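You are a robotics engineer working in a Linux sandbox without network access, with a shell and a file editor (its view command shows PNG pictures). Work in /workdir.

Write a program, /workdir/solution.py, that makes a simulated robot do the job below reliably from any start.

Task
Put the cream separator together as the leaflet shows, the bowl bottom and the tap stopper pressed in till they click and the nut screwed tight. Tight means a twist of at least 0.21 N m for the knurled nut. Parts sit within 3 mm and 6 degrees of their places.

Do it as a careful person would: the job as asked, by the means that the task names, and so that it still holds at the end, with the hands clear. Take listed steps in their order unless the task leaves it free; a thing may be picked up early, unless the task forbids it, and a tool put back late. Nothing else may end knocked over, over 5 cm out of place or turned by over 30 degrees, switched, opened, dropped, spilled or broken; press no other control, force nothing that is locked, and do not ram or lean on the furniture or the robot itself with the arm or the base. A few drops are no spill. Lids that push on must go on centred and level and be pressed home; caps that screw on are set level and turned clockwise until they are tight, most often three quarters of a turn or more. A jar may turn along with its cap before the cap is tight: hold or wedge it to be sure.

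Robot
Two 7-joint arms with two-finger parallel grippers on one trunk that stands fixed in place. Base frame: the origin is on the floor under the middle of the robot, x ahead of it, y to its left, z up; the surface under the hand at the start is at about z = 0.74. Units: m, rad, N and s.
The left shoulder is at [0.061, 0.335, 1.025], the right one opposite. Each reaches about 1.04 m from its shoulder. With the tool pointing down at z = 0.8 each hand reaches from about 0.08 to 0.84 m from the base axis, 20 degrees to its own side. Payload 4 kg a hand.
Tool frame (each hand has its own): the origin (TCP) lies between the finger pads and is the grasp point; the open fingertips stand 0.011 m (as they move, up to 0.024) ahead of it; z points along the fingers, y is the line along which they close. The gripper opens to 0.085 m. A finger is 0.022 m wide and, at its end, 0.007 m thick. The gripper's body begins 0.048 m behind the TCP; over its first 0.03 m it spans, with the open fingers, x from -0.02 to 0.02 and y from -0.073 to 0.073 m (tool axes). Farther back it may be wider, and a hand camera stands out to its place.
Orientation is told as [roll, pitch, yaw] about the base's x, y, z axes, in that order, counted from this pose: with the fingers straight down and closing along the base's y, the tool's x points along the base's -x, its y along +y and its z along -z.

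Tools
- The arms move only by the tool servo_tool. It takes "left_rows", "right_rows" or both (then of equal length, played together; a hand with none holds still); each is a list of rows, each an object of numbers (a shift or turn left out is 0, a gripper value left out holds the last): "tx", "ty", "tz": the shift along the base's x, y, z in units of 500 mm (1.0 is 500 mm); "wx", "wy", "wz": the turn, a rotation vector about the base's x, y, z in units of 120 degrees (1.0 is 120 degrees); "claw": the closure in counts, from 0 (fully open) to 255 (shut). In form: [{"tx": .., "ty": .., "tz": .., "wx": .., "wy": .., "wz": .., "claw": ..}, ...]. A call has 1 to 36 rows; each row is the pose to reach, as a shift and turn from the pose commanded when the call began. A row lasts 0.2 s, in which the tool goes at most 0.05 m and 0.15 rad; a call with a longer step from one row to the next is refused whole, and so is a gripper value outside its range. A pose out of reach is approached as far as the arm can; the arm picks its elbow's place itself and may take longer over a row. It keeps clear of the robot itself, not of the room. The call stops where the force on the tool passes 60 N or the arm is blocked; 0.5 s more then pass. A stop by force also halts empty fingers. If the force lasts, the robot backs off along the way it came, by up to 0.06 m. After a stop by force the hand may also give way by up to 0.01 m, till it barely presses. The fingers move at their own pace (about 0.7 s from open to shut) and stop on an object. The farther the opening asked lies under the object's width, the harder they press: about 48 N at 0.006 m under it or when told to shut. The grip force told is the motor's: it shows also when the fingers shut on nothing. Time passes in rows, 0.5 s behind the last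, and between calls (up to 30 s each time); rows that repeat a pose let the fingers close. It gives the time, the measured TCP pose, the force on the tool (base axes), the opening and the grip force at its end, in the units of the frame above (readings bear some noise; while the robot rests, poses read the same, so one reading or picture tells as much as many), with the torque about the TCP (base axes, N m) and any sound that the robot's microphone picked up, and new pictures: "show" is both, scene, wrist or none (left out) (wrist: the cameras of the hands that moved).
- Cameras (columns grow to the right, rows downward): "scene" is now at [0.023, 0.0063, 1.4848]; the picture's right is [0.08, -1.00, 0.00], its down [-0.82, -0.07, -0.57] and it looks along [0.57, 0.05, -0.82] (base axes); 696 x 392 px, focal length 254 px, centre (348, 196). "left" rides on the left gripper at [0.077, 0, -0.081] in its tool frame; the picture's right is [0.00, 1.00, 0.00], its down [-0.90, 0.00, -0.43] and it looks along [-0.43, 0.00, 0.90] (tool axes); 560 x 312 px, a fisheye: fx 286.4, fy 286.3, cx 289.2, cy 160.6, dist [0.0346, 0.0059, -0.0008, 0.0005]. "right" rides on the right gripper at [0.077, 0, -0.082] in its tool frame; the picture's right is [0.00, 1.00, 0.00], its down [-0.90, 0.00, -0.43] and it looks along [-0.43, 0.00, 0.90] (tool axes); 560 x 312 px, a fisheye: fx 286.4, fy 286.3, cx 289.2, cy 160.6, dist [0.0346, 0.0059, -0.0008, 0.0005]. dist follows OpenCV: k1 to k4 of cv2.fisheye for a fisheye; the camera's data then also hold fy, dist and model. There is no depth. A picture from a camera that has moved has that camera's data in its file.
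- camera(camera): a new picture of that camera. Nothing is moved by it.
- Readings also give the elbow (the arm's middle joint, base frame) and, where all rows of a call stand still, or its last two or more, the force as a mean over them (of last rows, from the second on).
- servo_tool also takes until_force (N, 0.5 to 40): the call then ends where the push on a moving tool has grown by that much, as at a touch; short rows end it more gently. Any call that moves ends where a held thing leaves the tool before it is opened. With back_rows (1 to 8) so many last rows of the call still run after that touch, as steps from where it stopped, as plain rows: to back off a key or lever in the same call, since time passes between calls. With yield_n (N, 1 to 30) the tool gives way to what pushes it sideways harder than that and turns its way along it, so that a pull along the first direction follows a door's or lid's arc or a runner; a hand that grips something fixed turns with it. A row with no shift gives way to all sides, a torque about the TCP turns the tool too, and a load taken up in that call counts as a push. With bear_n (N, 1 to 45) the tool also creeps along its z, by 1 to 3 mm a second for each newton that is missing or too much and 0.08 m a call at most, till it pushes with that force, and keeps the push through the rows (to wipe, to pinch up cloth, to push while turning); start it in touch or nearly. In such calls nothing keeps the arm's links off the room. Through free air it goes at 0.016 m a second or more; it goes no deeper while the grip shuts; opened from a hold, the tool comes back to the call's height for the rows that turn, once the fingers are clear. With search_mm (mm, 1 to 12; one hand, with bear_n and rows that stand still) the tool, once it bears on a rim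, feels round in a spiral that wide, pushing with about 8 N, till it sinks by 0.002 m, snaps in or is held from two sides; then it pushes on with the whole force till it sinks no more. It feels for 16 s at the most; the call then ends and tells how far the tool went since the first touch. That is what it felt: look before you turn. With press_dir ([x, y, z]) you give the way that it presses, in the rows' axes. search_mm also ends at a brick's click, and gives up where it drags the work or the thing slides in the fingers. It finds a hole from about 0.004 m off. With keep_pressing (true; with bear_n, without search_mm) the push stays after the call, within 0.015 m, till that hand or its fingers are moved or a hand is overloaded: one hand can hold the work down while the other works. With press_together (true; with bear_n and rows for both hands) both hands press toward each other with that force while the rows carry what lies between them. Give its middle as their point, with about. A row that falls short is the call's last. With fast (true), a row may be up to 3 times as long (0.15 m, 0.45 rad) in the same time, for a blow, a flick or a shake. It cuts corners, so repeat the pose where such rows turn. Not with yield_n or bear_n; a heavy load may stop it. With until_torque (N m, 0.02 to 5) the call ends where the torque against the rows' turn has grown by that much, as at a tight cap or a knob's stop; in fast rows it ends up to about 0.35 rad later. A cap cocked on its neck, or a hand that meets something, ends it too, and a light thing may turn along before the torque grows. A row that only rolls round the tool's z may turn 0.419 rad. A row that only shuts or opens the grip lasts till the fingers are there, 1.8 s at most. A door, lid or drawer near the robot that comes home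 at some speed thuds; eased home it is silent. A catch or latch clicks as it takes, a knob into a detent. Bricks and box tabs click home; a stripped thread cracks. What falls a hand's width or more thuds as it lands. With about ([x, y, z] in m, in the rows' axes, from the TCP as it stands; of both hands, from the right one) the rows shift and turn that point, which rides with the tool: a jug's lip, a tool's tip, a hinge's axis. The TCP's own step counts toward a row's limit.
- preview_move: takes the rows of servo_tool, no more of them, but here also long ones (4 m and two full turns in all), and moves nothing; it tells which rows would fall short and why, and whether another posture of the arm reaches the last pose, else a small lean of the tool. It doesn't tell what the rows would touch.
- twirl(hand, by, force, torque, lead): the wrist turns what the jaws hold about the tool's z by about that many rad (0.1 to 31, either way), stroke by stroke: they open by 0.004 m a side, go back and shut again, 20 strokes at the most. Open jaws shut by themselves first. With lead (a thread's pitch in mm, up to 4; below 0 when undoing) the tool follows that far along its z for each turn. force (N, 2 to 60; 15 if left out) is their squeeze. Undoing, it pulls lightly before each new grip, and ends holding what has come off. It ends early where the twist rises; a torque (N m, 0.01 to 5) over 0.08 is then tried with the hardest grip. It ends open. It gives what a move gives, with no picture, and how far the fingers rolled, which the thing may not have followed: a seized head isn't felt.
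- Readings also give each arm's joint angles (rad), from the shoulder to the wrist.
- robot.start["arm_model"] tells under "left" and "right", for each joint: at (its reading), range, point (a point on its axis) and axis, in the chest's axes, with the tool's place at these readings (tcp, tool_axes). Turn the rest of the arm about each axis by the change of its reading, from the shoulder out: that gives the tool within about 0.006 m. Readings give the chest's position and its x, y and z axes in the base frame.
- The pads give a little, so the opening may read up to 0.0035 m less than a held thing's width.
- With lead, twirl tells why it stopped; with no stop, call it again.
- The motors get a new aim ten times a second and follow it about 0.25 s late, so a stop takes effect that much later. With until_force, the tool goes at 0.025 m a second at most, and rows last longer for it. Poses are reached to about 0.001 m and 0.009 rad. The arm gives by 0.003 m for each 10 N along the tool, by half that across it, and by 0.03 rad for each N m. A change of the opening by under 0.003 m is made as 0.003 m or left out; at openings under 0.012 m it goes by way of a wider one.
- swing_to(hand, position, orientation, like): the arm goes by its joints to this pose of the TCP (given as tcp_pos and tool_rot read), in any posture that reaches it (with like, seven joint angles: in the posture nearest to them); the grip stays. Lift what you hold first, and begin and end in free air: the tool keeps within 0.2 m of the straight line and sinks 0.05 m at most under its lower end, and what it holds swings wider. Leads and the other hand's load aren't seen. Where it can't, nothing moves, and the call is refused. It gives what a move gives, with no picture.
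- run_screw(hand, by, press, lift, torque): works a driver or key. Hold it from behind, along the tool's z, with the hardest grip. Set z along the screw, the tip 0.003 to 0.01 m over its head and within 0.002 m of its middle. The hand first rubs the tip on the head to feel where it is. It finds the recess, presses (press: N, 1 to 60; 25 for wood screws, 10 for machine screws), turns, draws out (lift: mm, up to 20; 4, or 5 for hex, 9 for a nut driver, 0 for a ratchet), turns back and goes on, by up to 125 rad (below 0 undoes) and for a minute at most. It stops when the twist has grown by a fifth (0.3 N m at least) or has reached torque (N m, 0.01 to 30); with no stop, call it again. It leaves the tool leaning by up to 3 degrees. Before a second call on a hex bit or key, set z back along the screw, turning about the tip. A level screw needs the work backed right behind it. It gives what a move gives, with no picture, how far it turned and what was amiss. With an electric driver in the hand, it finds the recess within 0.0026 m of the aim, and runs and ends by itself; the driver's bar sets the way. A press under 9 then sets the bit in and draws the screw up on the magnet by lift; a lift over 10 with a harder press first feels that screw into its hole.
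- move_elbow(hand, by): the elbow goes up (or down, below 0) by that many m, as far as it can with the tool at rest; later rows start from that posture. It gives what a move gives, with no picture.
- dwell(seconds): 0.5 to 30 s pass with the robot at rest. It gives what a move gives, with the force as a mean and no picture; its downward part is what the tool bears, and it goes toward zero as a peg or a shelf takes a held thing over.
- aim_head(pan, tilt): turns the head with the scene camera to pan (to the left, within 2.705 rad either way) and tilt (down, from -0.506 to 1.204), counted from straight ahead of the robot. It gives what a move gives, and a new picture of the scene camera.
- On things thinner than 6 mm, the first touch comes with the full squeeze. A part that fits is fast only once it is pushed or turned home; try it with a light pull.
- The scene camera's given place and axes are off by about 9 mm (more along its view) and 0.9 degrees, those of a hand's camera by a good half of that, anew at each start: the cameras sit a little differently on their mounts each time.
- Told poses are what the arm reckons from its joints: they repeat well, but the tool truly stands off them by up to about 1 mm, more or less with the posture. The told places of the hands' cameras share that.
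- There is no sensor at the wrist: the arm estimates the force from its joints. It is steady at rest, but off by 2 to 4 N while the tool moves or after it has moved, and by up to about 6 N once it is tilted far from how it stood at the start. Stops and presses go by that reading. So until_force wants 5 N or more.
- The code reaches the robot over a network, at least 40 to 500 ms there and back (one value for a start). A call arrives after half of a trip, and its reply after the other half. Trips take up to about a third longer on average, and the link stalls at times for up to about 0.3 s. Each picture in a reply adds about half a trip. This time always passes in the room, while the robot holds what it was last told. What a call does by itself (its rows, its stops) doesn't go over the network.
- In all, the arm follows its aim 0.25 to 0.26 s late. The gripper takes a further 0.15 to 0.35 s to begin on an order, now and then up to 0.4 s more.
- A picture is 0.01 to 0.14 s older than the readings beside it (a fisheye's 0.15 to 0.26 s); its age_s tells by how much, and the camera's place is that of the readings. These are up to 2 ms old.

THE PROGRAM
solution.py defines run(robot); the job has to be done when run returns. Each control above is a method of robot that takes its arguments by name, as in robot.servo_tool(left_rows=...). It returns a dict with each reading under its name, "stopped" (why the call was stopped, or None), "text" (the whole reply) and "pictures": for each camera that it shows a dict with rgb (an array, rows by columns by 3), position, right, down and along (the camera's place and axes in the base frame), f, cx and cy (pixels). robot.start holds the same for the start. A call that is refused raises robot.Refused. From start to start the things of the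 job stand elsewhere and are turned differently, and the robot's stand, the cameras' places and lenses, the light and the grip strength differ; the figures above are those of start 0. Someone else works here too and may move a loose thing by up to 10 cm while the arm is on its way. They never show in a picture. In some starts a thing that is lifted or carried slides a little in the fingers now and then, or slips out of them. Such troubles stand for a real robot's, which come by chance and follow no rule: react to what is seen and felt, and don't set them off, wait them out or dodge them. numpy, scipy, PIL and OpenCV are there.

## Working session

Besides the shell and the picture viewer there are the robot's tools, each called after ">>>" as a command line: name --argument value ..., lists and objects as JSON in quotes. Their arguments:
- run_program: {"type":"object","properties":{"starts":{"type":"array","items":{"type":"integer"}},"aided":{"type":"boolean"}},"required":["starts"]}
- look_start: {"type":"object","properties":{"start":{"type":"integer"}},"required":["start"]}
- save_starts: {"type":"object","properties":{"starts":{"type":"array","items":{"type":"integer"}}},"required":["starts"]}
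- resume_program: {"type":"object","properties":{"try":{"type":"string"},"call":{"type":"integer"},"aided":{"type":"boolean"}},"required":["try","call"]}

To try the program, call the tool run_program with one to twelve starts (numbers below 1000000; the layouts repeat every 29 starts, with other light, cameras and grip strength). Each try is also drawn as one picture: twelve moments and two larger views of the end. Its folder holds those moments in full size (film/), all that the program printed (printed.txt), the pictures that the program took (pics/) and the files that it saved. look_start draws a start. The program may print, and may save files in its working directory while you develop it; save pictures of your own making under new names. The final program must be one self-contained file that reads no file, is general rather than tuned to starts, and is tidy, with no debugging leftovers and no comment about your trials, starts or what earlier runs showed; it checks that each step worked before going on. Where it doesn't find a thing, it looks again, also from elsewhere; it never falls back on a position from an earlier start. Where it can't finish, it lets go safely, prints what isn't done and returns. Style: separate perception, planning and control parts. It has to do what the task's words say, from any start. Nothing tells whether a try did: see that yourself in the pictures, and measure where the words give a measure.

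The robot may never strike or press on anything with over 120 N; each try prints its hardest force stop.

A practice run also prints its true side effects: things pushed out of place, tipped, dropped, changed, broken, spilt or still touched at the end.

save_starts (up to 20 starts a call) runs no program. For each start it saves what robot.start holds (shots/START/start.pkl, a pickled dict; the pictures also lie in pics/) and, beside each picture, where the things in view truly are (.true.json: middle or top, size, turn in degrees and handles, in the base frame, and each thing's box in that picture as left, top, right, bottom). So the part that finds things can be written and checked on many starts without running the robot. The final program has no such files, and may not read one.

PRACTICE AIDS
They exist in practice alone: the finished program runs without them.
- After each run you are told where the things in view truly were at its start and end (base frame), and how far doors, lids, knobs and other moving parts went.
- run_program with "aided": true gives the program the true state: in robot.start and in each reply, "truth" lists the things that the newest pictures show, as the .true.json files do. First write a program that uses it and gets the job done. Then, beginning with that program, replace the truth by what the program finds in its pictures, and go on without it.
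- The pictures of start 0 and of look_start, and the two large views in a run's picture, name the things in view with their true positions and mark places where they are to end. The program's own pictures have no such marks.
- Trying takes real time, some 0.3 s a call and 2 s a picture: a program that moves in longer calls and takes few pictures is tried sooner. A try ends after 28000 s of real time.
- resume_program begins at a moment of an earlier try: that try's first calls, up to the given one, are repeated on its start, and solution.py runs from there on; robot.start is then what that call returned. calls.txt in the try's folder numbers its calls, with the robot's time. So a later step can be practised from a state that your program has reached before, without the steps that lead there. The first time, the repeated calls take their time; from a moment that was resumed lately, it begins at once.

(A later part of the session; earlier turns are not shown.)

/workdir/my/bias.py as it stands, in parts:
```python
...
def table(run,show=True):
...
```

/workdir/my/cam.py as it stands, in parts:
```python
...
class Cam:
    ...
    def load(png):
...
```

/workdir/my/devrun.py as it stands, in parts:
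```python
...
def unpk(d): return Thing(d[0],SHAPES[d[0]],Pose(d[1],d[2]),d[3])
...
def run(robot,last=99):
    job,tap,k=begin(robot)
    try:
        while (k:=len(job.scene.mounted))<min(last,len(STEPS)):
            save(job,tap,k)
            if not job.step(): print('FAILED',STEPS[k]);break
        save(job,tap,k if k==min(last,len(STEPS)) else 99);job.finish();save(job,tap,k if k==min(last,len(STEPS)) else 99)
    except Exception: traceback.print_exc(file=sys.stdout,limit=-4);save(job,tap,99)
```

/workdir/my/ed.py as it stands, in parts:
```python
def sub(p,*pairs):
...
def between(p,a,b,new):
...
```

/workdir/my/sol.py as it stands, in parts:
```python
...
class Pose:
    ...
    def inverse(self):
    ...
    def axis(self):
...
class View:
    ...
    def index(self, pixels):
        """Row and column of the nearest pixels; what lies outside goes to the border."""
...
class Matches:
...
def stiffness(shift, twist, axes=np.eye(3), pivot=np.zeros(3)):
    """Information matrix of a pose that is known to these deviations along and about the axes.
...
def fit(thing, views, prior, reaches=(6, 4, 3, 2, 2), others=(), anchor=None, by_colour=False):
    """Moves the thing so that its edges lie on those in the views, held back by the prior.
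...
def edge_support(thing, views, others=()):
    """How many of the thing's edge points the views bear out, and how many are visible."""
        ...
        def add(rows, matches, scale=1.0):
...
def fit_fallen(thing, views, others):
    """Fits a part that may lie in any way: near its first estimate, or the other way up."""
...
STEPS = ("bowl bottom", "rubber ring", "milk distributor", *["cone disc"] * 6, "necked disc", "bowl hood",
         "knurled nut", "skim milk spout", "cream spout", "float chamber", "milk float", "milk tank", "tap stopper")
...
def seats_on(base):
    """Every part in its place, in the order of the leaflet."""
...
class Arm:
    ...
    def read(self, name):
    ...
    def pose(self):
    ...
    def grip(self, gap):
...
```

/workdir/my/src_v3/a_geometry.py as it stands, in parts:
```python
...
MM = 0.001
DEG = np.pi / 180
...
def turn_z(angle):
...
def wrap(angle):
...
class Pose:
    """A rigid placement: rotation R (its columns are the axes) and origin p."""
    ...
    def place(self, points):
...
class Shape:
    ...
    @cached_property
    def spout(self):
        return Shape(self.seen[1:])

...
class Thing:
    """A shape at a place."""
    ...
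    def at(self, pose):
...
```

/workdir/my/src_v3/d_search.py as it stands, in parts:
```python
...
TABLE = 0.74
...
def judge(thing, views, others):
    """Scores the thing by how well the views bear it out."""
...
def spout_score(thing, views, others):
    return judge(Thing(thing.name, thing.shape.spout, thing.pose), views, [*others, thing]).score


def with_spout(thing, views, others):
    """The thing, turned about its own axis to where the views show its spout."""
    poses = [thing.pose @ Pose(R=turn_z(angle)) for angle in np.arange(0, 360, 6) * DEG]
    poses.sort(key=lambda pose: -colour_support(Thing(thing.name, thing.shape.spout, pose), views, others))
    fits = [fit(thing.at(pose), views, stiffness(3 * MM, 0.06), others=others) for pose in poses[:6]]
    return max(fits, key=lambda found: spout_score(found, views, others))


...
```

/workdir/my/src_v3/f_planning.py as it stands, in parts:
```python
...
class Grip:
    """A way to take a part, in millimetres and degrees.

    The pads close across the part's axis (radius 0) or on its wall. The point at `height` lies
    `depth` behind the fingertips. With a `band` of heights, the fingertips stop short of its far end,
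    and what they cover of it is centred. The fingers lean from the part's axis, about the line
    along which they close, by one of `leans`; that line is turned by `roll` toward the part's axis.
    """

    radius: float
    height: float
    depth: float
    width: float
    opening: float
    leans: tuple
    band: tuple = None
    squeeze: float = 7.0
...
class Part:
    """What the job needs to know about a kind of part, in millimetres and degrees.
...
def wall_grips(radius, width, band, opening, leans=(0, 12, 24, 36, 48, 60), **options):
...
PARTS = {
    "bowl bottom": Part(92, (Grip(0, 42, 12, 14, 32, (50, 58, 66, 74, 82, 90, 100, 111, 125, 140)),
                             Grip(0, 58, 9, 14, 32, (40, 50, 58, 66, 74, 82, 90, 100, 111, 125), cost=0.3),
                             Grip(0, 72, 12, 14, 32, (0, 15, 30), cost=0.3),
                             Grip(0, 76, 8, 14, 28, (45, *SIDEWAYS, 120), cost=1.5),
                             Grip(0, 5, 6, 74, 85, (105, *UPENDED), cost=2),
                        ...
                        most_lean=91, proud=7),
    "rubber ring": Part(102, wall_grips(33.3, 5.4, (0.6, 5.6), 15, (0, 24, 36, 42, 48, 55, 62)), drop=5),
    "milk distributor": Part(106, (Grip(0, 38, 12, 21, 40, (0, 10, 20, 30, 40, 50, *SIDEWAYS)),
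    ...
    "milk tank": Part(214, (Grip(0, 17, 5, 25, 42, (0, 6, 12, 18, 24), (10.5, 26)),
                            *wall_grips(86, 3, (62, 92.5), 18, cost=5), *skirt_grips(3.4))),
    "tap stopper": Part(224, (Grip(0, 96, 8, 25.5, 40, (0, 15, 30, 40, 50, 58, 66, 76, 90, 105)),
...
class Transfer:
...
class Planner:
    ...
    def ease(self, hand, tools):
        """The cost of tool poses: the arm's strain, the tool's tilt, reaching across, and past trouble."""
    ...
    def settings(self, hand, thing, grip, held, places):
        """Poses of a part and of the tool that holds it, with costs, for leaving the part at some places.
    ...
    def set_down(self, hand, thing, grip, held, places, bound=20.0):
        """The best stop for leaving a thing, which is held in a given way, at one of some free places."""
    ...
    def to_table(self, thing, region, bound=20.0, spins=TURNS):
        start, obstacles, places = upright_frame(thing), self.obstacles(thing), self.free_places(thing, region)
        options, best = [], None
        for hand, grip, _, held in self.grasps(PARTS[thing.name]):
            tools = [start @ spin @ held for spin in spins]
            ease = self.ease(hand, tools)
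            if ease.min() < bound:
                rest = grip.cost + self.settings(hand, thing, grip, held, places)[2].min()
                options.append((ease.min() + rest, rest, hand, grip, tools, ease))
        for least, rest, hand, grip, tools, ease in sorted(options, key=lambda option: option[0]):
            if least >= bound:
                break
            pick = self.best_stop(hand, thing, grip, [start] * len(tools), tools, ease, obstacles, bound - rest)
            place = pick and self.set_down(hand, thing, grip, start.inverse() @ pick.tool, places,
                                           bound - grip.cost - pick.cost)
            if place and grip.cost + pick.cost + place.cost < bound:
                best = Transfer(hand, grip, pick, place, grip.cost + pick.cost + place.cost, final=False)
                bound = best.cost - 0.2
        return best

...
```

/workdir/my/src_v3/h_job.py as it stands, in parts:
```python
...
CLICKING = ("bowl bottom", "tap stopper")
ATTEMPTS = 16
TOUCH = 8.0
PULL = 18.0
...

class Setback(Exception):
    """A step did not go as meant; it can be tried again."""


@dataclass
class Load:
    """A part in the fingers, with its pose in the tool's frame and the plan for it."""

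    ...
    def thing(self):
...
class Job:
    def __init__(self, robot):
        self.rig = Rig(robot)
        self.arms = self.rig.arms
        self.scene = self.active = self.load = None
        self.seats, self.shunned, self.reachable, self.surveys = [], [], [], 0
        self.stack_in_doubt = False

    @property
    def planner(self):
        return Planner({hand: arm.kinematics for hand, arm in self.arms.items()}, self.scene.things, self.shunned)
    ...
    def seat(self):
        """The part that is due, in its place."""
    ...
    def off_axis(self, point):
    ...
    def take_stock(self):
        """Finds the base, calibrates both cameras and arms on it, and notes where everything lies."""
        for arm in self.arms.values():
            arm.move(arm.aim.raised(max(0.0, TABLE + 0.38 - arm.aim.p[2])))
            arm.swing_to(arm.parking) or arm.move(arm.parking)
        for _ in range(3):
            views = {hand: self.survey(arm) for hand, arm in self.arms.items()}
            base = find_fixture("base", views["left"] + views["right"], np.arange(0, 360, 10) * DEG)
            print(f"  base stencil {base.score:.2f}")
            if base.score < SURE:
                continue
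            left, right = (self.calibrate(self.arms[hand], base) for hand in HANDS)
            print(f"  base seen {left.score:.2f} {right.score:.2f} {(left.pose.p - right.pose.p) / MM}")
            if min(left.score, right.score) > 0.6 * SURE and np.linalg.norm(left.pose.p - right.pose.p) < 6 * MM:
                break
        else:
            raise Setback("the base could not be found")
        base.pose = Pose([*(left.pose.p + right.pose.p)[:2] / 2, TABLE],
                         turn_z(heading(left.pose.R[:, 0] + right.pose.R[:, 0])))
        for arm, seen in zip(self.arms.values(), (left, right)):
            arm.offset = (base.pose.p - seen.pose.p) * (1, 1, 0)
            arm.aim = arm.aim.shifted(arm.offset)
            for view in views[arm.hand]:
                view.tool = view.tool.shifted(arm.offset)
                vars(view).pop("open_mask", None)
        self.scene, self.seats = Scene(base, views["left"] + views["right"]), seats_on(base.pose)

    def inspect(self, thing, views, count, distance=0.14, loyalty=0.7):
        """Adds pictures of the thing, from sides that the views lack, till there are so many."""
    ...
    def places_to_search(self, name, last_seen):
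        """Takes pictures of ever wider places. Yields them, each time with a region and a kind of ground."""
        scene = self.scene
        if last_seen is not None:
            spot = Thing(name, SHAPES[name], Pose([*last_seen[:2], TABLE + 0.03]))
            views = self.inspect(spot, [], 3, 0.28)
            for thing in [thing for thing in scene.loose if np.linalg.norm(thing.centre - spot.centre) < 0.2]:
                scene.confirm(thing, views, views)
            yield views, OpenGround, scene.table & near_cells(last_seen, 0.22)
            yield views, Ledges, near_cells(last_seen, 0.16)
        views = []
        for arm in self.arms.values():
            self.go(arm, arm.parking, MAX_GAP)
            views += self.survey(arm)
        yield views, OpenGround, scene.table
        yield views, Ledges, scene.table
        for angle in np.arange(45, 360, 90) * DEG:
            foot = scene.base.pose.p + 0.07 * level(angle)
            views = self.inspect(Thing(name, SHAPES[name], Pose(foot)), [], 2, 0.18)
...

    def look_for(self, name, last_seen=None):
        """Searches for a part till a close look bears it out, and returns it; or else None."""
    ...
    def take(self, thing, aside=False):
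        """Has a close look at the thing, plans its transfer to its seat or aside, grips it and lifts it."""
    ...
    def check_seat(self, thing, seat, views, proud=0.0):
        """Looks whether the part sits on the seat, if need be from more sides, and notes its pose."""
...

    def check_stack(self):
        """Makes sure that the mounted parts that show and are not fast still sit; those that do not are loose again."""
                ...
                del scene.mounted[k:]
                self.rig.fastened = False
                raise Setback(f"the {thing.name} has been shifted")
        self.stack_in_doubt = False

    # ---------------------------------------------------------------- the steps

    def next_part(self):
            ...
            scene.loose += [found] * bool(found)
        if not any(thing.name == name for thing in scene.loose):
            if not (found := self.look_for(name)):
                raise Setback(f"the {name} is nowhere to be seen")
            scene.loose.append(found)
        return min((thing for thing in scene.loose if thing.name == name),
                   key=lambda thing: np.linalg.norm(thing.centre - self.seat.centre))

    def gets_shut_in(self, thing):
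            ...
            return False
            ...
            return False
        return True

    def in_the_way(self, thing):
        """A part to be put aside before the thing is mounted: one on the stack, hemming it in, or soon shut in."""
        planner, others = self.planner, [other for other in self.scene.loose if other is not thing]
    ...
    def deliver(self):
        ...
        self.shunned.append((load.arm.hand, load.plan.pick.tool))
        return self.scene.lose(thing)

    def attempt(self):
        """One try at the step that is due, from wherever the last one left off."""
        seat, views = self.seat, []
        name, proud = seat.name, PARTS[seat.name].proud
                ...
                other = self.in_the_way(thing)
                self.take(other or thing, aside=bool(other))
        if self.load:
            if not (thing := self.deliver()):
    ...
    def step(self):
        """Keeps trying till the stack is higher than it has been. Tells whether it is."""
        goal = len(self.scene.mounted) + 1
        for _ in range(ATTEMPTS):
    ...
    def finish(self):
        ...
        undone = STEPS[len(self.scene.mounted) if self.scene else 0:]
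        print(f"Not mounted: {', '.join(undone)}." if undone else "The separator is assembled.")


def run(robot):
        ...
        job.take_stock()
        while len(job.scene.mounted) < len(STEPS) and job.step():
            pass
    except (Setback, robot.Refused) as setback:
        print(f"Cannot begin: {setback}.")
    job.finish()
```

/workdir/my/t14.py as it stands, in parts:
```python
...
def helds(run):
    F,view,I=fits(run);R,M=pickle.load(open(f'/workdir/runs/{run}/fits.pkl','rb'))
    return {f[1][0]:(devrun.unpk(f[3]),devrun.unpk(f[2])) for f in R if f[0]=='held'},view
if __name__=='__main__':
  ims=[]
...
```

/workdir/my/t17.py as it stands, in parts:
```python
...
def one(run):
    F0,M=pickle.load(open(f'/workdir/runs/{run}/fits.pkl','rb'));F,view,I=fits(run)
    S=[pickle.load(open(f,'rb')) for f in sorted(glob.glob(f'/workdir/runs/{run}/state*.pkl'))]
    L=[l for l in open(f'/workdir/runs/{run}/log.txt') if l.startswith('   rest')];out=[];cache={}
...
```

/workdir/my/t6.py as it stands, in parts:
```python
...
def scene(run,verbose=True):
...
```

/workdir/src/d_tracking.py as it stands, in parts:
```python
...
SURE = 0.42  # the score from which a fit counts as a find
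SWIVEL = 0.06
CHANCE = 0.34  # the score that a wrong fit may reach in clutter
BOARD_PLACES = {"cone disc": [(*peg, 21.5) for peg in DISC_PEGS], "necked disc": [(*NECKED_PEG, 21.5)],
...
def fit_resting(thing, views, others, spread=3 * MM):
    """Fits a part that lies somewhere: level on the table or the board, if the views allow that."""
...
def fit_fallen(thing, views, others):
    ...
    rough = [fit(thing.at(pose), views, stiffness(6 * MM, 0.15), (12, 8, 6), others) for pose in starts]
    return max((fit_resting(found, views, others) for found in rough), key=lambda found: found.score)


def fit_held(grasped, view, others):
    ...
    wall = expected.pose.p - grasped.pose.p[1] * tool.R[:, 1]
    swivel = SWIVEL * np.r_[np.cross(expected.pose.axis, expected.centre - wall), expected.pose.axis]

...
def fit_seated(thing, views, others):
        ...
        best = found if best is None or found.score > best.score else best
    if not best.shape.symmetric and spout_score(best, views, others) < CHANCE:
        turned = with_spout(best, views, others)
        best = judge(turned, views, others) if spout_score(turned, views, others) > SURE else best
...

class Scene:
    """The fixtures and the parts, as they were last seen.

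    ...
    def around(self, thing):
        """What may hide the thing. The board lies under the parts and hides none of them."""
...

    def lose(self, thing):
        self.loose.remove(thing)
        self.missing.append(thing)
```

```bash
cd /workdir/my; export OMP_NUM_THREADS=1 OPENBLAS_NUM_THREADS=1; python - <<'E'
from ed import *
sub('src/d_tracking.py','SWIVEL = 0.06\n','','SWIVEL * np.r_','0.08 * np.r_',
'''    return max((fit_resting(found, views, others) for found in rough), key=lambda found: found.score)
''','''    fits = [fit_resting(found, views, others) for found in rough]
    for found in fits:
        sunk = TABLE - found.pose.place(found.shape.hull)[:, 2].min()
        found.score -= 0.04 * max(sunk / MM - 2, 0)
    return max(fits, key=lambda found: found.score)
''',
'''class Scene:
''','''def fit_pipe(spout, views, others):
    """Finds the pipe of a spout that sits on its seat, but may have turned there."""
    pipe, others = Thing(spout.name, spout.shape.pipe, spout.pose), [*others, Thing("", spout.shape.body, spout.pose)]
    starts = [pipe.at(pipe.pose @ Pose(R=turn_z(angle))) for angle in np.arange(-24, 25, 4) * DEG]
    fits = (fit(start, views, stiffness(0.8 * MM, (0.01, 0.01, 0.1), pivot=start.pose.p - start.centre), others=others)
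            for start in starts)
    return max((judge(found, views, others) for found in fits), key=lambda found: found.score)


class Scene:
''')
s=open('/workdir/src/d_tracking.py').read().replace('spout_score','pipe_score').replace('with_spout','with_pipe');open('/workdir/src/d_tracking.py','w').write(s)
s=open('/workdir/src/d_search.py').read().replace('spout_score','pipe_score').replace('with_spout','with_pipe').replace('shape.spout','shape.pipe').replace('show its spout','show its pipe');open('/workdir/src/d_search.py','w').write(s)
sub('src/a_geometry.py','''    def spout(self):
''','''    def pipe(self):
        """What sticks out from the shape sideways."""
''')
E
../build.sh; cat > t20.py <<'E'
# pipe yaw on mounted spouts vs truth
from t14 import *
def one(run):
    F,view,I=fits(run);R,M=pickle.load(open(f'/workdir/runs/{run}/fits.pkl','rb'));k=0
    S=[pickle.load(open(f,'rb')) for f in sorted(glob.glob(f'/workdir/runs/{run}/state*.pkl'))]
    seats=seats_on(devrun.unpk(S[0]['fix'][0]).pose);seen=set()
    for f in R:
        if f[0]=='seat' and STEPS.index(f[2][0])>=13 and f[2][0] not in seen and len(f)>4:
            seen.add(f[2][0]);V=[view(n) for n in f[1]];o=f'{run} {f[1]} {f[2][0]:14s}';j=STEPS.index(f[2][0])
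            for i in (12,13):
                others=[t for t in seats[11:j+1] if t is not seats[i]]+[devrun.unpk(S[0]['fix'][0])]
                r=fit_pipe(seats[i],V,others);T=[x['yaw']+90 for x in I[f[1][-1]]['truth'] or [] if x['name']==STEPS[i]]
                o+=f' | {wrap(r.pose.yaw-seats[i].pose.yaw)/DEG:5.1f} {T} s{r.score:.2f} n{edge_support(r,V,others)[1]:3.0f}'
            print(o,flush=True)
if __name__=='__main__':
    import multiprocessing as mp;cv2.setNumThreads(1)
    with mp.Pool(2) as p:p.map(one,sys.argv[1:],1)
E
time python t20.py $(cd ../runs; ls -d 020*) | sort -s -k1,1
```

```text
020_start15 [507, 511] cream spout    |  -0.8 [0.0] s0.67 n 30 |   0.6 [1.0] s0.82 n 79
020_start15 [532, 535] float chamber  |  -0.2 [0.0] s0.76 n 84 |   0.5 [1.0] s0.81 n 69
020_start15 [558, 561] milk float     |  -0.1 [0.0] s0.74 n 68 |   0.7 [1.0] s0.81 n 70
020_start15 [584, 587] milk tank      |  11.0 [0.0] s0.07 n  5 |   0.6 [1.0] s0.60 n 11
020_start15 [614, 618] tap stopper    | -24.0 [0.0] s0.00 n  0 | -24.0 [1.0] s0.00 n  0
020_start16 [626, 629] cream spout    |   0.4 [0.0] s0.81 n 88 |   0.2 [1.0] s0.76 n 66
020_start16 [650, 653] float chamber  |   0.2 [0.0] s0.78 n 85 |   0.1 [1.0] s0.75 n 48
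020_start16 [674, 677] milk float     |   0.2 [0.0] s0.76 n 51 |   0.1 [1.0] s0.73 n 57
020_start16 [698, 701] milk tank      |   0.7 [0.0] s0.36 n  4 |  -2.2 [1.0] s0.15 n  4
020_start16 [768, 771] tap stopper    | -24.0 [0.0] s0.00 n  0 | -24.0 [1.0] s0.00 n  0
020_start20 [437, 441] cream spout    |  -0.2 [0.0] s0.64 n 35 |   0.4 [1.0] s0.66 n106
020_start20 [462, 465] float chamber  |  -0.2 [0.0] s0.53 n 31 |   0.8 [1.0] s0.65 n 40
020_start20 [486, 489] milk float     |  -0.4 [0.0] s0.68 n 34 |   0.6 [1.0] s0.77 n 61
020_start20 [510, 513] milk tank      | -24.0 [0.0] s0.00 n  0 |  -6.4 [1.0] s0.13 n  3
020_start20 [583, 587] tap stopper    | -24.0 [0.0] s0.00 n  0 | -24.0 [1.0] s0.00 n  0
020_start21 [499, 502] cream spout    |   3.4 [3.0] s0.81 n 53 |   2.6 [2.0] s0.78 n 87
020_start21 [525, 528] float chamber  |   3.3 [3.0] s0.77 n 79 |   2.1 [2.0] s0.82 n 58
020_start21 [587, 590] milk float     |   3.0 [3.0] s0.78 n 46 |   1.9 [2.0] s0.83 n 63
020_start21 [611, 614] milk tank      |  21.6 [3.0] s0.06 n  4 |   2.0 [2.0] s0.54 n  8
020_start21 [640, 644] tap stopper    | -24.0 [3.0] s0.00 n  0 | -24.0 [2.0] s0.00 n  0
020_start22 [442, 445] cream spout    |  -0.8 [-1.0] s0.77 n 71 |  -0.7 [0.0] s0.65 n 77
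020_start22 [466, 469] float chamber  |  -0.8 [-1.0] s0.66 n 39 |  -1.1 [0.0] s0.72 n 35
020_start22 [492, 495] milk float     |  -0.7 [-1.0] s0.69 n 76 |  -0.8 [0.0] s0.37 n 78
020_start22 [518, 521] milk tank      | -24.0 [-1.0] s0.00 n  0 |  -1.1 [0.0] s0.38 n 10
020_start22 [587, 591] tap stopper    | -24.0 [-1.0] s0.00 n  0 | -24.0 [0.0] s0.00 n  0
020_start23 [435, 438] cream spout    |  -0.3 [0.0] s0.78 n 74 |   2.6 [3.0] s0.76 n 80
020_start23 [460, 463] float chamber  |  -0.4 [0.0] s0.80 n 88 |   2.6 [3.0] s0.79 n 51
020_start23 [483, 486] milk float     |  -0.4 [0.0] s0.58 n 18 |   3.0 [3.0] s0.82 n 52
020_start23 [507, 510] milk tank      |  17.1 [0.0] s0.06 n  2 |   2.4 [3.0] s0.54 n  8
020_start23 [579, 583] tap stopper    | -24.0 [0.0] s0.00 n  0 | -24.0 [3.0] s0.00 n  0
020_start24 [500, 503] cream spout    |   0.7 [1.0] s0.84 n 46 |  -0.2 [0.0] s0.79 n 82
020_start24 [524, 527] float chamber  |   1.1 [1.0] s0.70 n 80 |  -0.0 [0.0] s0.71 n 35
020_start24 [548, 551] milk float     |   1.1 [1.0] s0.74 n 57 |   0.0 [0.0] s0.74 n 49
020_start24 [571, 574] milk tank      |   1.3 [1.0] s0.30 n  6 | -11.3 [0.0] s0.09 n  3
020_start24 [991, 995] tap stopper    | -24.0 [1.0] s0.00 n  0 | -24.0 [0.0] s0.00 n  0
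020_start3 [437, 440] cream spout    | -10.4 [-11.0] s0.64 n 43 |   0.1 [0.0] s0.73 n 78
020_start3 [461, 464] float chamber  | -10.6 [-11.0] s0.81 n 80 |  -0.3 [0.0] s0.71 n 56
020_start3 [487, 490] milk float     | -10.3 [-11.0] s0.81 n 70 |  -0.1 [0.0] s0.81 n 72
020_start3 [520, 523] milk tank      |  23.8 [-11.0] s0.15 n  4 |  -0.3 [0.0] s0.43 n  7
020_start3 [550, 554] tap stopper    | -24.0 [-11.0] s0.00 n  0 | -24.0 [0.0] s0.00 n  0
real	0m21.690s
user	0m40.580s
sys	0m0.606s
```

```bash
cd /workdir/my; export OMP_NUM_THREADS=1 OPENBLAS_NUM_THREADS=1; python - <<'E'
from ed import *
between('src/d_tracking.py','def fit_pipe','class Scene','''def fit_pipe(spout, views, others):
    """Finds the pipe of a spout that is on its seat: where it belongs or, if not there, anywhere around."""
    others, fits = [*others, Thing(spout.name, spout.shape.body, spout.pose)], []
    for angles, doubt in ((range(-8, 9, 4), 0.0), (range(12, 349, 4), 0.1)):
        for angle in angles:
            pipe = Thing(spout.name, spout.shape.pipe, spout.pose @ Pose(R=turn_z(angle * DEG)))
            prior = stiffness(0.8 * MM, (0.01, 0.01, 0.1), pivot=pipe.pose.p - pipe.centre)
            fits.append(judge(fit(pipe, views, prior, others=others), views, others))
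            fits[-1].score -= doubt
        if max(found.score for found in fits) > SURE:
            break
    return max(fits, key=lambda found: found.score)


''')
sub('src/f_planning.py',
'''"rubber ring": Part(102, wall_grips(33.3, 5.4, (0.6, 5.6), 15, (0, 24, 36, 42, 48, 55, 62)), drop=5),''',
'''"rubber ring": Part(102, (*wall_grips(33.3, 5.4, (0.6, 5.6), 15, (0, 24, 36, 42, 48, 55, 62)),
                              Grip(0, 3, 3, 72, 85, (0, 48, 55, 62, 70), (0.6, 5.6), cost=4)), drop=5),''',
'(62, 92.5), 18, cost=5)','(62, 92.5), 18, cost=8)',
'''    along which they close, by one of `leans`; that line is turned by `roll` toward the part's axis.
''','''    along which they close, by one of `leans`; that line is turned by `roll` toward the part's axis.
    A high `cost` tells that the grip is not exact, which matters little on the way to the table.
''',
'''            ease = self.ease(hand, tools)
            if ease.min() < bound:
                rest = grip.cost + self.settings(''','''            ease = self.ease(hand, tools) + min(grip.cost, 2)
            if ease.min() < bound:
                rest = self.settings(''',
'''            place = pick and self.set_down(hand, thing, grip, start.inverse() @ pick.tool, places,
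                                           bound - grip.cost - pick.cost)
            if place and grip.cost + pick.cost + place.cost < bound:
                best = Transfer(hand, grip, pick, place, grip.cost + pick.cost + place.cost, final=False)
''','''            place = pick and self.set_down(hand, thing, grip, start.inverse() @ pick.tool, places, bound - pick.cost)
            if place and pick.cost + place.cost < bound:
                best = Transfer(hand, grip, pick, place, pick.cost + place.cost, final=False)
''')
sub('src/h_job.py',
'''class Setback(Exception):
    """A step did not go as meant; it can be tried again."""
''','''class Setback(Exception):
    """A step did not go as meant; it can be tried again."""


class Impasse(Exception):
    """The job cannot go on."""
''',
'raise Setback("the base could not be found")','raise Impasse("the base is nowhere to be seen")',
'''        self.stack_in_doubt = False

    @property
    def planner''','''        self.stack_in_doubt, self.misseatings, self.faults = False, 0, []

    @property
    def planner''',
'''            for thing in [thing for thing in scene.loose if np.linalg.norm(thing.centre - spot.centre) < 0.2]:
''','''            for thing in [thing for thing in scene.loose if np.linalg.norm((thing.centre - last_seen)[:2]) < 0.2]:
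''',
'''        if not any(thing.name == name for thing in scene.loose):
            if not (found := self.look_for(name)):
                raise Setback(f"the {name} is nowhere to be seen")
            scene.loose.append(found)
''','''        if not any(thing.name == name for thing in scene.loose):
            if not (found := next(filter(None, (self.look_for(name) for _ in range(SEARCHES))), None)):
                raise Impasse(f"the {name} is nowhere to be seen")
            scene.loose.append(found)
''','ATTEMPTS = 16\n','ATTEMPTS = 20\nSEARCHES = 3\n')
between('src/h_job.py','    def check_stack','    # ---------------------------------------------------------------- the steps','''    def turned_spout(self):
        """The lowest mounted spout whose pipe points the wrong way, with its pose brought up to date; or None."""
        views = []
        for spout in [thing for thing in self.scene.mounted if not thing.shape.symmetric]:
            pipe, others = Thing(spout.name, spout.shape.pipe, spout.pose), self.scene.around(spout)
            for count in (1, len(views) + 2, len(views) + 3):
                found = fit_pipe(spout, self.inspect(pipe, views, count), others)
                turned = abs(wrap(found.pose.yaw - spout.pose.yaw)) > 4.7 * DEG
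                print(f"  {spout.name}: seen at yaw {wrap(found.pose.yaw - spout.pose.yaw) / DEG:.1f} score {found.score:.2f}")
                if found.score > SURE and not turned:
                    break
            if found.score > SURE and turned:
                spout.pose = Pose(spout.pose.p, turn_z(found.pose.yaw))
                return spout
        return None

    def check_stack(self):
        """Makes sure of the spouts and, in doubt, of the topmost part. What has been shifted counts as loose again."""
        mounted, shifted = self.scene.mounted, None
        if self.stack_in_doubt and mounted and not PARTS[mounted[-1].name].proud:
            shifted = None if self.check_seat(mounted[-1], self.seats[len(mounted) - 1], []) else mounted[-1]
        if not (shifted := shifted or self.turned_spout()):
            self.stack_in_doubt = False
        elif len(mounted) == len(STEPS):
            self.faults.append(f"The {shifted.name} has turned out of its place.")
        else:
            self.scene.dismount(shifted)
            self.rig.fastened = False
            raise Setback(f"the {shifted.name} has been shifted")

''')
sub('src/h_job.py',
'''                self.take(other or thing, aside=bool(other))
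''','''                self.take(other or thing, aside=bool(other) or self.misseatings > 1 and self.off_axis(thing.centre) < 0.07)
''',
'''                self.scene.lose(thing)
                raise Setback(f"the {name} does not sit right")
            print(f"The {name} is fast, but could not be seen to sit right.")
''','''                self.scene.lose(thing)
                self.misseatings += 1
                raise Setback(f"the {name} does not sit right")
            self.faults.append(f"The {name} is fast, but could not be seen to sit right.")
''',
'''        self.rig.fastened = False
        if self.stack_in_doubt or seat is self.seats[-1]:
            self.check_stack()
''','''        self.rig.fastened, self.stack_in_doubt, self.misseatings = False, False, 0
        self.check_stack()
''',
'''        """Keeps trying till the stack is higher than it has been. Tells whether it is."""
''','''        """Keeps trying till the stack is higher than it has been."""
''','''                return True
        return False

    def finish''','''                return
        raise Impasse(f"the {self.seat.name} will not go into its place")

    def finish''',
'''        print(f"Not mounted: {', '.join(undone)}." if undone else "The separator is assembled.")
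''','''        self.faults += [f"Not mounted: {', '.join(undone)}."] * bool(undone)
        print("\\n".join(self.faults) or "The separator is assembled.")
''',
'''        while len(job.scene.mounted) < len(STEPS) and job.step():
            pass
    except (Setback, robot.Refused) as setback:
        print(f"Cannot begin: {setback}.")
''','''        while len(job.scene.mounted) < len(STEPS):
            job.step()
    except (Impasse, robot.Refused) as reason:
        print(f"Cannot go on: {reason}.")
''')
sub('src/d_tracking.py','''    def lose(self, thing):
''','''    def dismount(self, thing):
        """Counts a mounted thing, and all that is mounted over it, as loose again."""
        k = self.mounted.index(thing)
        self.loose += self.mounted[k:]
        del self.mounted[k:]

    def lose(self, thing):
''')
sub('my/devrun.py',"            if not job.step(): print('FAILED',STEPS[k]);break\n","            try: job.step()\n            except Impasse as e: print('FAILED',STEPS[k],e);break\n")
E
../build.sh; python -c "import sol"; ls ../runs/019_start16 ../runs/020_start16 | head -70 | tr '\n' ' '; python lg.py 019_start16 | tail -6 | cut -c1-1500
```

```text
../runs/019_start16: calls.txt film film.png fits.pkl log.txt pics printed.txt solution.py state00.pkl state01.pkl state02.pkl state03.pkl state04.pkl state05.pkl state06.pkl state07.pkl state08.pkl state09.pkl state10.pkl state11.pkl state12.pkl state13.pkl state14.pkl state15.pkl state99.pkl  ../runs/020_start16: calls.txt film film.png fits.pkl log.txt pics printed.txt solution.py state00.pkl state01.pkl state02.pkl state03.pkl state04.pkl state05.pkl state06.pkl state07.pkl state08.pkl state09.pkl state10.pkl state11.pkl state12.pkl state13.pkl state14.pkl state15.pkl state16.pkl state17.pkl state99.pkl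 11@422 PlT c1.6 l-0 h0.79 h0.80 |rests 9.2 |6.3 False |4.7 False |2.2 True |[-0.3 0.3 0. ] t0.5 yaw -0.0 s0.78
12@452 PlT c0.9 l-12 h0.65 h0.63 |rests 0.6 |[ 0.4 -0.5 1.2] t0.2 yaw 0.4 s0.78
13@476 PlT c0.2 l0 h0.61 h0.65 |rests 0.2 |[0.5 0.1 0.3] t0.3 yaw 0.1 s0.76
14@500 PlT c0.1 l0 h0.57 h0.53SLID |rests -1.0 |[-0.6 0.3 -0.2] t0.1 yaw -0.0 s0.68
15@524 PlT c0.3 l-0 <534 left> |Step 16: the milk float slipped out of the fingers.@537 PlF c7.4 l180 h0.67SLID <570 left> |Step 16: the milk float slipped out of the fingers.@571 PlF c7.3 l160 h0.77SLID h0.75 |rests -4.6 PlF c8.0 l160 h0.76SLID h0.73 |rests -4.2 PlF c10.1 l180 h0.72SLID h0.74 |rests 33.3 PlF c9.2 l160 h0.77SLID h0.75 |rests -3.6 PlF c7.7 l180 h0.79SLID h0.74 |rests -4.1 PlF c8.0 l180 h0.66SLID h0.65 |rests -3.6 PlF c8.1 l180 h0.78SLID h0.75 |rests -3.9 PlF c8.1 l160 h0.74SLID h0.76 |rests -3.9 PlF c9.0 l180 h0.62SLID h0.69 |rests -3.0 PlF c7.8 l180 h0.72 h0.73 |rests -3.6 PlF c8.1 l160 h0.76SLID h0.73 |rests -4.0 PlF c9.2 l160 h0.68SLID h0.68 |rests -4.0
99@1047 |Not mounted: milk float, milk tank, tap stopper.@1048
```

```bash
cd /workdir/my; export OMP_NUM_THREADS=1 OPENBLAS_NUM_THREADS=1; python lg.py 019_start16 524 610 | grep -v '^[0-9]* t[0-9]* [lr][0-9]* p' | cut -c1-200; python fv.py 019_start16 3 550r 553r 556r 566r 584r 600r
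```

```text
  rest milk float True s0.71 p[403.7 92. 740. ] d[-0.1 -0.4 0. ] t0.0
  plan milk float left finalTrue c0.3 lean-0 tilt0/0 drop0 h20 0s
529 t1070 l2 {until_force: 16.0} p[403.1 92.6 824.4] F[0.4 -0.4 0.3] g29.6
  rest milk float True s0.63 p[403.4 92.1 740.1] d[-0.3 0.1 0.1] t0.0
532 t1074 l4 {until_force: 10.0} p[403.  92.1 779.9] F[-0.7 -1.  0.2] g29.6
## Step 16: the milk float slipped out of the fingers.
  search milk float OpenGround 1s s0.68 c[403.7 92.9 752.7] t1
  found milk float True s0.82 c[403.8 92.7 744.2] t169
  rest milk float True s0.78 p[403.6 90.3 756.4] d[0.3 -0.2 0.3] t168.6
  plan milk float left finalFalse c7.4 lean180 tilt11/11 drop0 h6 0s
562 t1129 l4 {until_force: 16.0} p[402.9 88.5 811.4] F[0. -1.8 -0.3] g63.9
  rest milk float True s0.41 p[403.5 90.4 756.5] d[-0.1 0.1 0. ] t169.2
565 t1133 l4 {until_force: 10.0} p[403.4 88.2 765.8] F[-0.2 -1.1 -0.3] g63.9
  held milk float s0.67 d[-3.2 -0.1 3.5] r[-0.1 10.2 0.1] SLID
## Step 16: the milk float slipped out of the fingers.
  search milk float OpenGround 0s s0.68 c[426.4 159.2 752.9] t2
  found milk float True s0.82 c[426.2 157.7 745.7] t169
  rest milk float True s0.77 p[427.6 159.7 757.4] d[0.3 0. -0.2] t168.8
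  plan milk float left finalFalse c7.3 lean160 tilt9/9 drop0 h6 0s
596 t1190 l2 {until_force: 16.0} p[426.1 156.6 812.1] F[-0.7 -2.  0.5] g63.6
  rest milk float True s0.66 p[427.7 159.8 757.4] d[0.1 0.1 0. ] t168.0
599 t1194 l4 {until_force: 10.0} p[425.6 156.8 767.3] F[-2.1 0.5 1.6] g63.9
  held milk float s0.77 d[3.3 0.1 5.3] r[-0.2 -11.7  0. ] SLID
  held milk float s0.75 d[0.  0.1 -0. ] r[0.1 -0.2 -0. ]
608 t1211 l4 {until_force: 8.0} p[476.9 286.5 775.6] F[-0.9 -0.8 0. ] g49.6
##  milk float: rests -4.6 mm over its place
```

View /workdir/my/a.png

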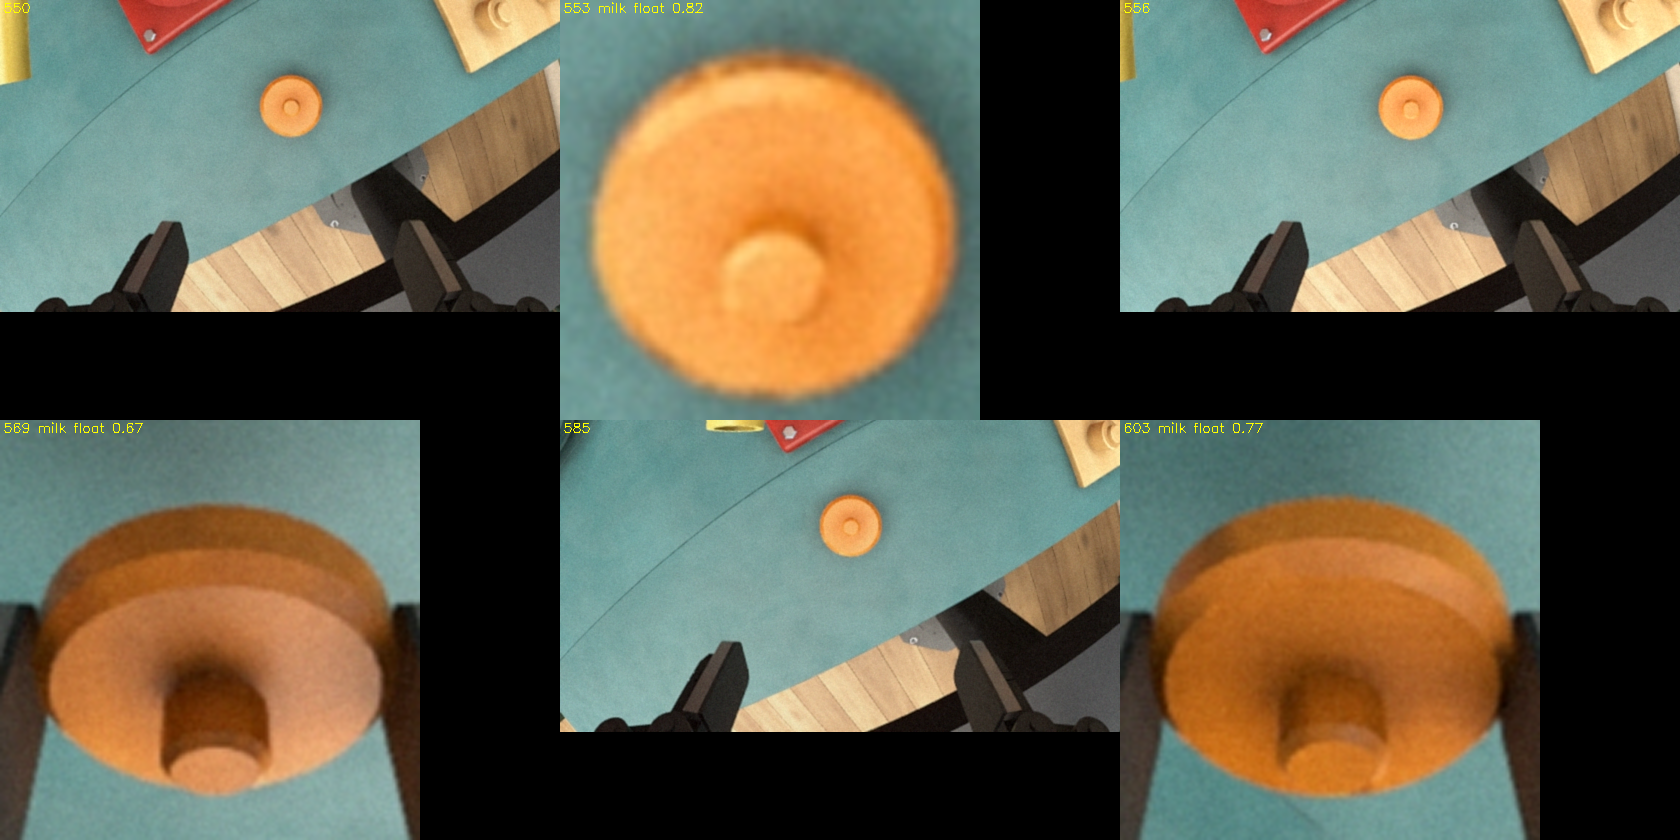

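```bash
cd /workdir/my; export OMP_NUM_THREADS=1 OPENBLAS_NUM_THREADS=1; cat > t21.py <<'E'
# replay fit_fallen
from t14 import *
def one(run):
    F,view,I=fits(run);R,M=pickle.load(open(f'/workdir/runs/{run}/fits.pkl','rb'));s=None;k=0
    for f in R:
        if f[0]=='search': s=f
        if f[0]=='found' and s and s[2] and len(s)>3 and s[2][0]==f[2][0] and k<6:
            k+=1;V=[view(n) for n in f[1]];t=devrun.unpk(s[2]);old=devrun.unpk(f[2]);others=[devrun.unpk(x) for x in s[3] if x[0]!='board']
            r=fit_fallen(t,V,others);T=[x for x in I[f[1][-1]]['truth'] or [] if x['name']==t.name]
            x=min(T,key=lambda x:np.linalg.norm(r.centre-x['centre'])) if T else None
            print(run,f[1],t.name,f'search t{t.pose.tilt/DEG:.0f} old s{old.score:.2f} t{old.pose.tilt/DEG:.0f} new s{r.score:.2f} t{r.pose.tilt/DEG:.0f} c{r.centre*1000}',x and (x.get('tilt'),np.round((r.centre-x['centre'])*1000)),flush=True);s=None
if __name__=='__main__':
    import multiprocessing as mp;cv2.setNumThreads(1)
    with mp.Pool(2) as p:p.map(one,sys.argv[1:],1)
E
time python t21.py $(cd ../runs; ls -d 019* 020*) | sort -s -k1,1 | cut -c1-170
```

```text
019_start13 [130, 133] tap stopper search t86 old s0.77 t86 new s0.77 t86 c[ 689.761 -458.491  760.464] None
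019_start13 [564, 567] tap stopper search t85 old s0.78 t86 new s0.78 t86 c[ 554.649 -631.942  749.93 ] None
019_start16 [103, 106] bowl bottom search t110 old s0.60 t110 new s0.60 t110 c[457.364 -25.426 761.27 ] (111, array([0., 1., 0.]))
019_start16 [393, 397] bowl hood search t0 old s0.71 t0 new s0.71 t0 c[ 720.304 -402.627  770.735] (0, array([ 0., -1., -0.]))
019_start16 [550, 553] milk float search t1 old s0.82 t169 new s0.72 t0 c[403.596  91.966 752.09 ] (0, array([-0., -0.,  0.]))
019_start16 [585, 588] milk float search t2 old s0.82 t169 new s0.70 t0 c[426.7   158.706 752.17 ] (0, array([-0.,  1.,  0.]))
019_start16 [623, 626] milk float search t2 old s0.70 t171 new s0.68 t0 c[478.935 287.354 752.134] (0, array([-0.,  0.,  0.]))
019_start16 [662, 665] milk float search t1 old s0.69 t172 new s0.68 t0 c[477.954 285.407 752.124] (0, array([-0.,  0.,  0.]))
019_start17 [99, 102] bowl bottom search t111 old s0.52 t111 new s0.52 t111 c[703.641 -73.095 760.492] (111, array([-0., -1., -2.]))
019_start17 [115, 118] milk distributor search t12 old s0.78 t12 new s0.78 t12 c[ 693.595 -206.369  770.186] (12, array([-1., -0.,  0.]))
019_start17 [145, 148] milk distributor search t12 old s0.77 t12 new s0.77 t12 c[ 693.325 -206.38   770.372] (12, array([-2., -0.,  0.]))
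019_start17 [160, 163] bowl bottom search t111 old s0.52 t111 new s0.52 t111 c[703.017 -72.448 761.047] (111, array([-1., -0., -1.]))
019_start17 [190, 194] bowl bottom search t110 old s0.53 t111 new s0.53 t111 c[703.137 -72.713 761.943] (111, array([-1., -1., -0.]))
019_start17 [206, 209] milk distributor search t12 old s0.79 t12 new s0.79 t12 c[ 693.623 -206.485  769.412] (12, array([-1., -0., -1.]))
019_start18 [548, 551] tap stopper search t86 old s0.80 t86 new s0.80 t86 c[522.946 274.521 749.922] None
019_start19 [468, 471] float chamber search t3 old s0.80 t0 new s0.80 t0 c[450.238 400.983 759.988] (0, array([ 0., -0., -0.]))
019_start19 [611, 614] tap stopper search t87 old s0.84 t86 new s0.84 t86 c[640.996 296.004 750.343] None
019_start20 [97, 100] bowl bottom search t115 old s0.50 t112 new s0.50 t112 c[726.96   24.921 761.338] (111, array([ 1., -0., -1.]))
019_start20 [112, 116] bowl hood search t9 old s0.53 t10 new s0.53 t10 c[ 732.21  -106.557  776.686] (9, array([ 0., -1.,  1.]))
019_start20 [141, 144] bowl bottom search t115 old s0.50 t111 new s0.50 t111 c[726.6    26.316 761.953] (111, array([ 1.,  1., -0.]))
019_start20 [169, 172] bowl bottom search t113 old s0.49 t112 new s0.49 t112 c[727.171  25.059 760.846] (111, array([ 1.,  0., -1.]))
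019_start20 [196, 199] bowl bottom search t114 old s0.52 t111 new s0.52 t111 c[726.366  26.089 762.356] (111, array([0., 1., 0.]))
019_start20 [224, 227] bowl bottom search t115 old s0.46 t111 new s0.46 t111 c[727.071  24.822 760.317] (111, array([ 1., -0., -2.]))
019_start21 [409, 412] knurled nut search t1 old s0.76 t5 new s0.76 t5 c[624.538 -49.272 918.345] None
020_start15 [109, 112] bowl bottom search t0 old s0.77 t0 new s0.77 t0 c[635.419 235.528 784.994] (0, array([-1., -0., -0.]))
020_start15 [430, 433] knurled nut search t1 old s0.84 t0 new s0.84 t0 c[627.854 282.133 746.522] None
020_start15 [669, 672] tap stopper search t1 old s0.76 t0 new s0.76 t0 c[571.223 149.653 802.197] None
020_start15 [711, 714] milk tank search t1 old s0.74 t0 new s0.74 t0 c[571.242 149.575 786.262] (0, array([ 0., -0.,  0.]))
020_start15 [782, 785] tap stopper search t85 old s0.80 t86 new s0.80 t86 c[635.058 359.246 750.53 ] None
020_start15 [800, 803] milk tank search t1 old s0.72 t0 new s0.72 t0 c[558.984 173.809 786.244] (0, array([-0., -0.,  0.]))
020_start16 [294, 297] rubber ring search t1 old s0.78 t0 new s0.78 t0 c[ 569.433 -425.386  742.795] (0, array([-1., -0.,  1.]))
020_start16 [740, 743] tap stopper search t85 old s0.78 t86 new s0.78 t86 c[ 470.501 -428.366  749.786] None
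020_start16 [825, 828] tap stopper search t2 old s0.65 t0 new s0.65 t0 c[610.874 344.372 802.198] None
020_start16 [885, 888] milk float search t150 old s0.09 t153 new s0.09 t153 c[ 540.221  144.013 1013.381] (0, array([-35.,  44.,  69.]))
020_start16 [922, 925] milk float search t38 old s0.39 t139 new s0.39 t139 c[ 557.518  107.148 1007.461] (0, array([-17.,   7.,  63.]))
020_start16 [956, 960] milk float search t90 old s0.35 t95 new s0.35 t95 c[617.504  -6.673 842.584] (0, array([  43., -107., -101.]))
020_start20 [555, 558] tap stopper search t86 old s0.79 t86 new s0.79 t86 c[479.297 278.476 750.386] None
020_start20 [644, 647] tap stopper search t0 old s0.67 t0 new s0.67 t0 c[475.993 269.803 802.183] None
020_start20 [663, 667] milk tank search t3 old s0.70 t0 new s0.70 t0 c[476.36  269.545 786.25 ] (0, array([-1.,  1.,  0.]))
020_start20 [717, 720] tap stopper search t0 old s0.68 t0 new s0.68 t0 c[547.931 463.986 802.21 ] None
020_start20 [737, 740] milk tank search t2 old s0.71 t0 new s0.71 t0 c[548.244 464.075 786.279] (0, array([-1.,  0.,  0.]))
020_start20 [767, 770] tap stopper search t1 old s0.71 t0 new s0.71 t0 c[640.231 280.12  802.196] None
020_start21 [103, 106] milk float search t1 old s0.85 t176 new s0.75 t0 c[602.641 139.585 752.121] (0, array([-0.,  1.,  0.]))
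020_start21 [421, 424] knurled nut search t1 old s0.85 t0 new s0.85 t0 c[634.238 255.77  746.467] None
020_start21 [563, 566] milk float search t1 old s0.73 t0 new s0.73 t0 c[582.076 174.76  752.083] (0, array([0., 1., 0.]))
020_start21 [694, 697] tap stopper search t2 old s0.84 t0 new s0.84 t0 c[ 624.508  -50.638 1017.666] None
020_start21 [752, 755] tap stopper search t1 old s0.71 t0 new s0.71 t0 c[571.25  150.423 802.194] None
020_start21 [794, 798] milk tank search t1 old s0.77 t0 new s0.77 t0 c[570.965 150.343 786.313] (0, array([-0.,  0.,  0.]))
020_start22 [559, 562] tap stopper search t86 old s0.78 t86 new s0.78 t86 c[ 622.711 -478.047  750.381] None
020_start22 [647, 650] tap stopper search t1 old s0.73 t0 new s0.73 t0 c[623.569 256.65  802.194] None
020_start22 [686, 689] float chamber search t126 old s0.17 t126 new s0.17 t126 c[600.322 254.798 806.631] (0, array([  75.,  205., -134.]))
020_start22 [724, 727] float chamber search t68 old s0.25 t69 new s0.19 t111 c[594.011 222.197 803.584] (0, array([  69.,  172., -137.]))
020_start22 [731, 734] float chamber search t68 old s0.08 t110 new s0.08 t110 c[ 538.962  -42.269 1106.557] (0, array([ 14., -92., 166.]))
020_start22 [797, 800] float chamber search t109 old s0.23 t112 new s0.23 t112 c[647.257 232.065 805.943] (0, array([ 122.,  182., -135.]))
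020_start23 [550, 553] tap stopper search t86 old s0.85 t86 new s0.85 t86 c[520.458 262.687 750.354] None
020_start23 [633, 636] tap stopper search t1 old s0.73 t0 new s0.73 t0 c[635.86  324.062 802.197] None
020_start23 [652, 655] milk tank search t120 old s0.10 t115 new s0.10 t115 c[ 679.526  -36.172 1053.472] (0, array([  45., -361.,  267.]))
020_start23 [690, 694] milk tank search t1 old s0.71 t0 new s0.71 t0 c[635.969 323.505 786.363] (0, array([ 1., -1.,  0.]))
020_start23 [745, 748] tap stopper search t0 old s0.71 t0 new s0.71 t0 c[522.826 521.609 802.207] None
020_start23 [763, 767] milk tank search t1 old s0.72 t0 new s0.72 t0 c[522.968 521.352 786.27 ] (0, array([ 1., -1.,  0.]))
020_start24 [365, 368] bowl hood search t1 old s0.74 t0 new s0.74 t0 c[ 804.884 -387.541  770.754] (0, array([-0.,  0., -0.]))
020_start24 [452, 455] skim milk spout search t0 old s0.88 t0 new s0.88 t0 c[639.63  304.263 773.966] (0, array([ 1.,  0., -0.]))
020_start24 [611, 615] tap stopper search t85 old s0.77 t85 new s0.77 t85 c[703.685 -98.344 760.409] None
020_start24 [661, 664] milk tank search t1 old s0.71 t0 new s0.71 t0 c[620.154 397.594 786.282] (0, array([0., 1., 0.]))
020_start24 [697, 700] milk float search t3 old s0.81 t170 new s0.73 t0 c[526.443 243.111 752.138] (0, array([0., 0., 0.]))
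020_start24 [754, 757] milk float search t1 old s0.83 t170 new s0.76 t0 c[524.213 243.679 752.172] (0, array([ 0., -0.,  0.]))
020_start3 [607, 610] tap stopper search t1 old s0.76 t0 new s0.76 t0 c[634.353 234.644 802.189] None
020_start3 [625, 628] milk tank search t140 old s0.40 t141 new s0.40 t141 c[640.602 217.989 831.268] (0, array([  6., -16.,  45.]))
020_start3 [663, 667] milk tank search t1 old s0.70 t0 new s0.70 t0 c[634.334 234.404 786.213] (0, array([-1.,  0.,  0.]))
020_start3 [700, 703] milk float search t2 old s0.85 t168 new s0.75 t0 c[519.629  -8.423 752.036] (0, array([-0.,  1.,  0.]))
020_start3 [736, 739] float chamber search t1 old s0.74 t0 new s0.74 t0 c[578.358 457.61  759.999] (0, array([-1.,  1., -0.]))
020_start3 [770, 773] cream spout search t0 old s0.87 t0 new s0.87 t0 c[809.764 429.712 757.85 ] (0, array([-8.,  7., -0.]))
real	0m22.670s
user	0m40.186s
sys	0m0.765s
```

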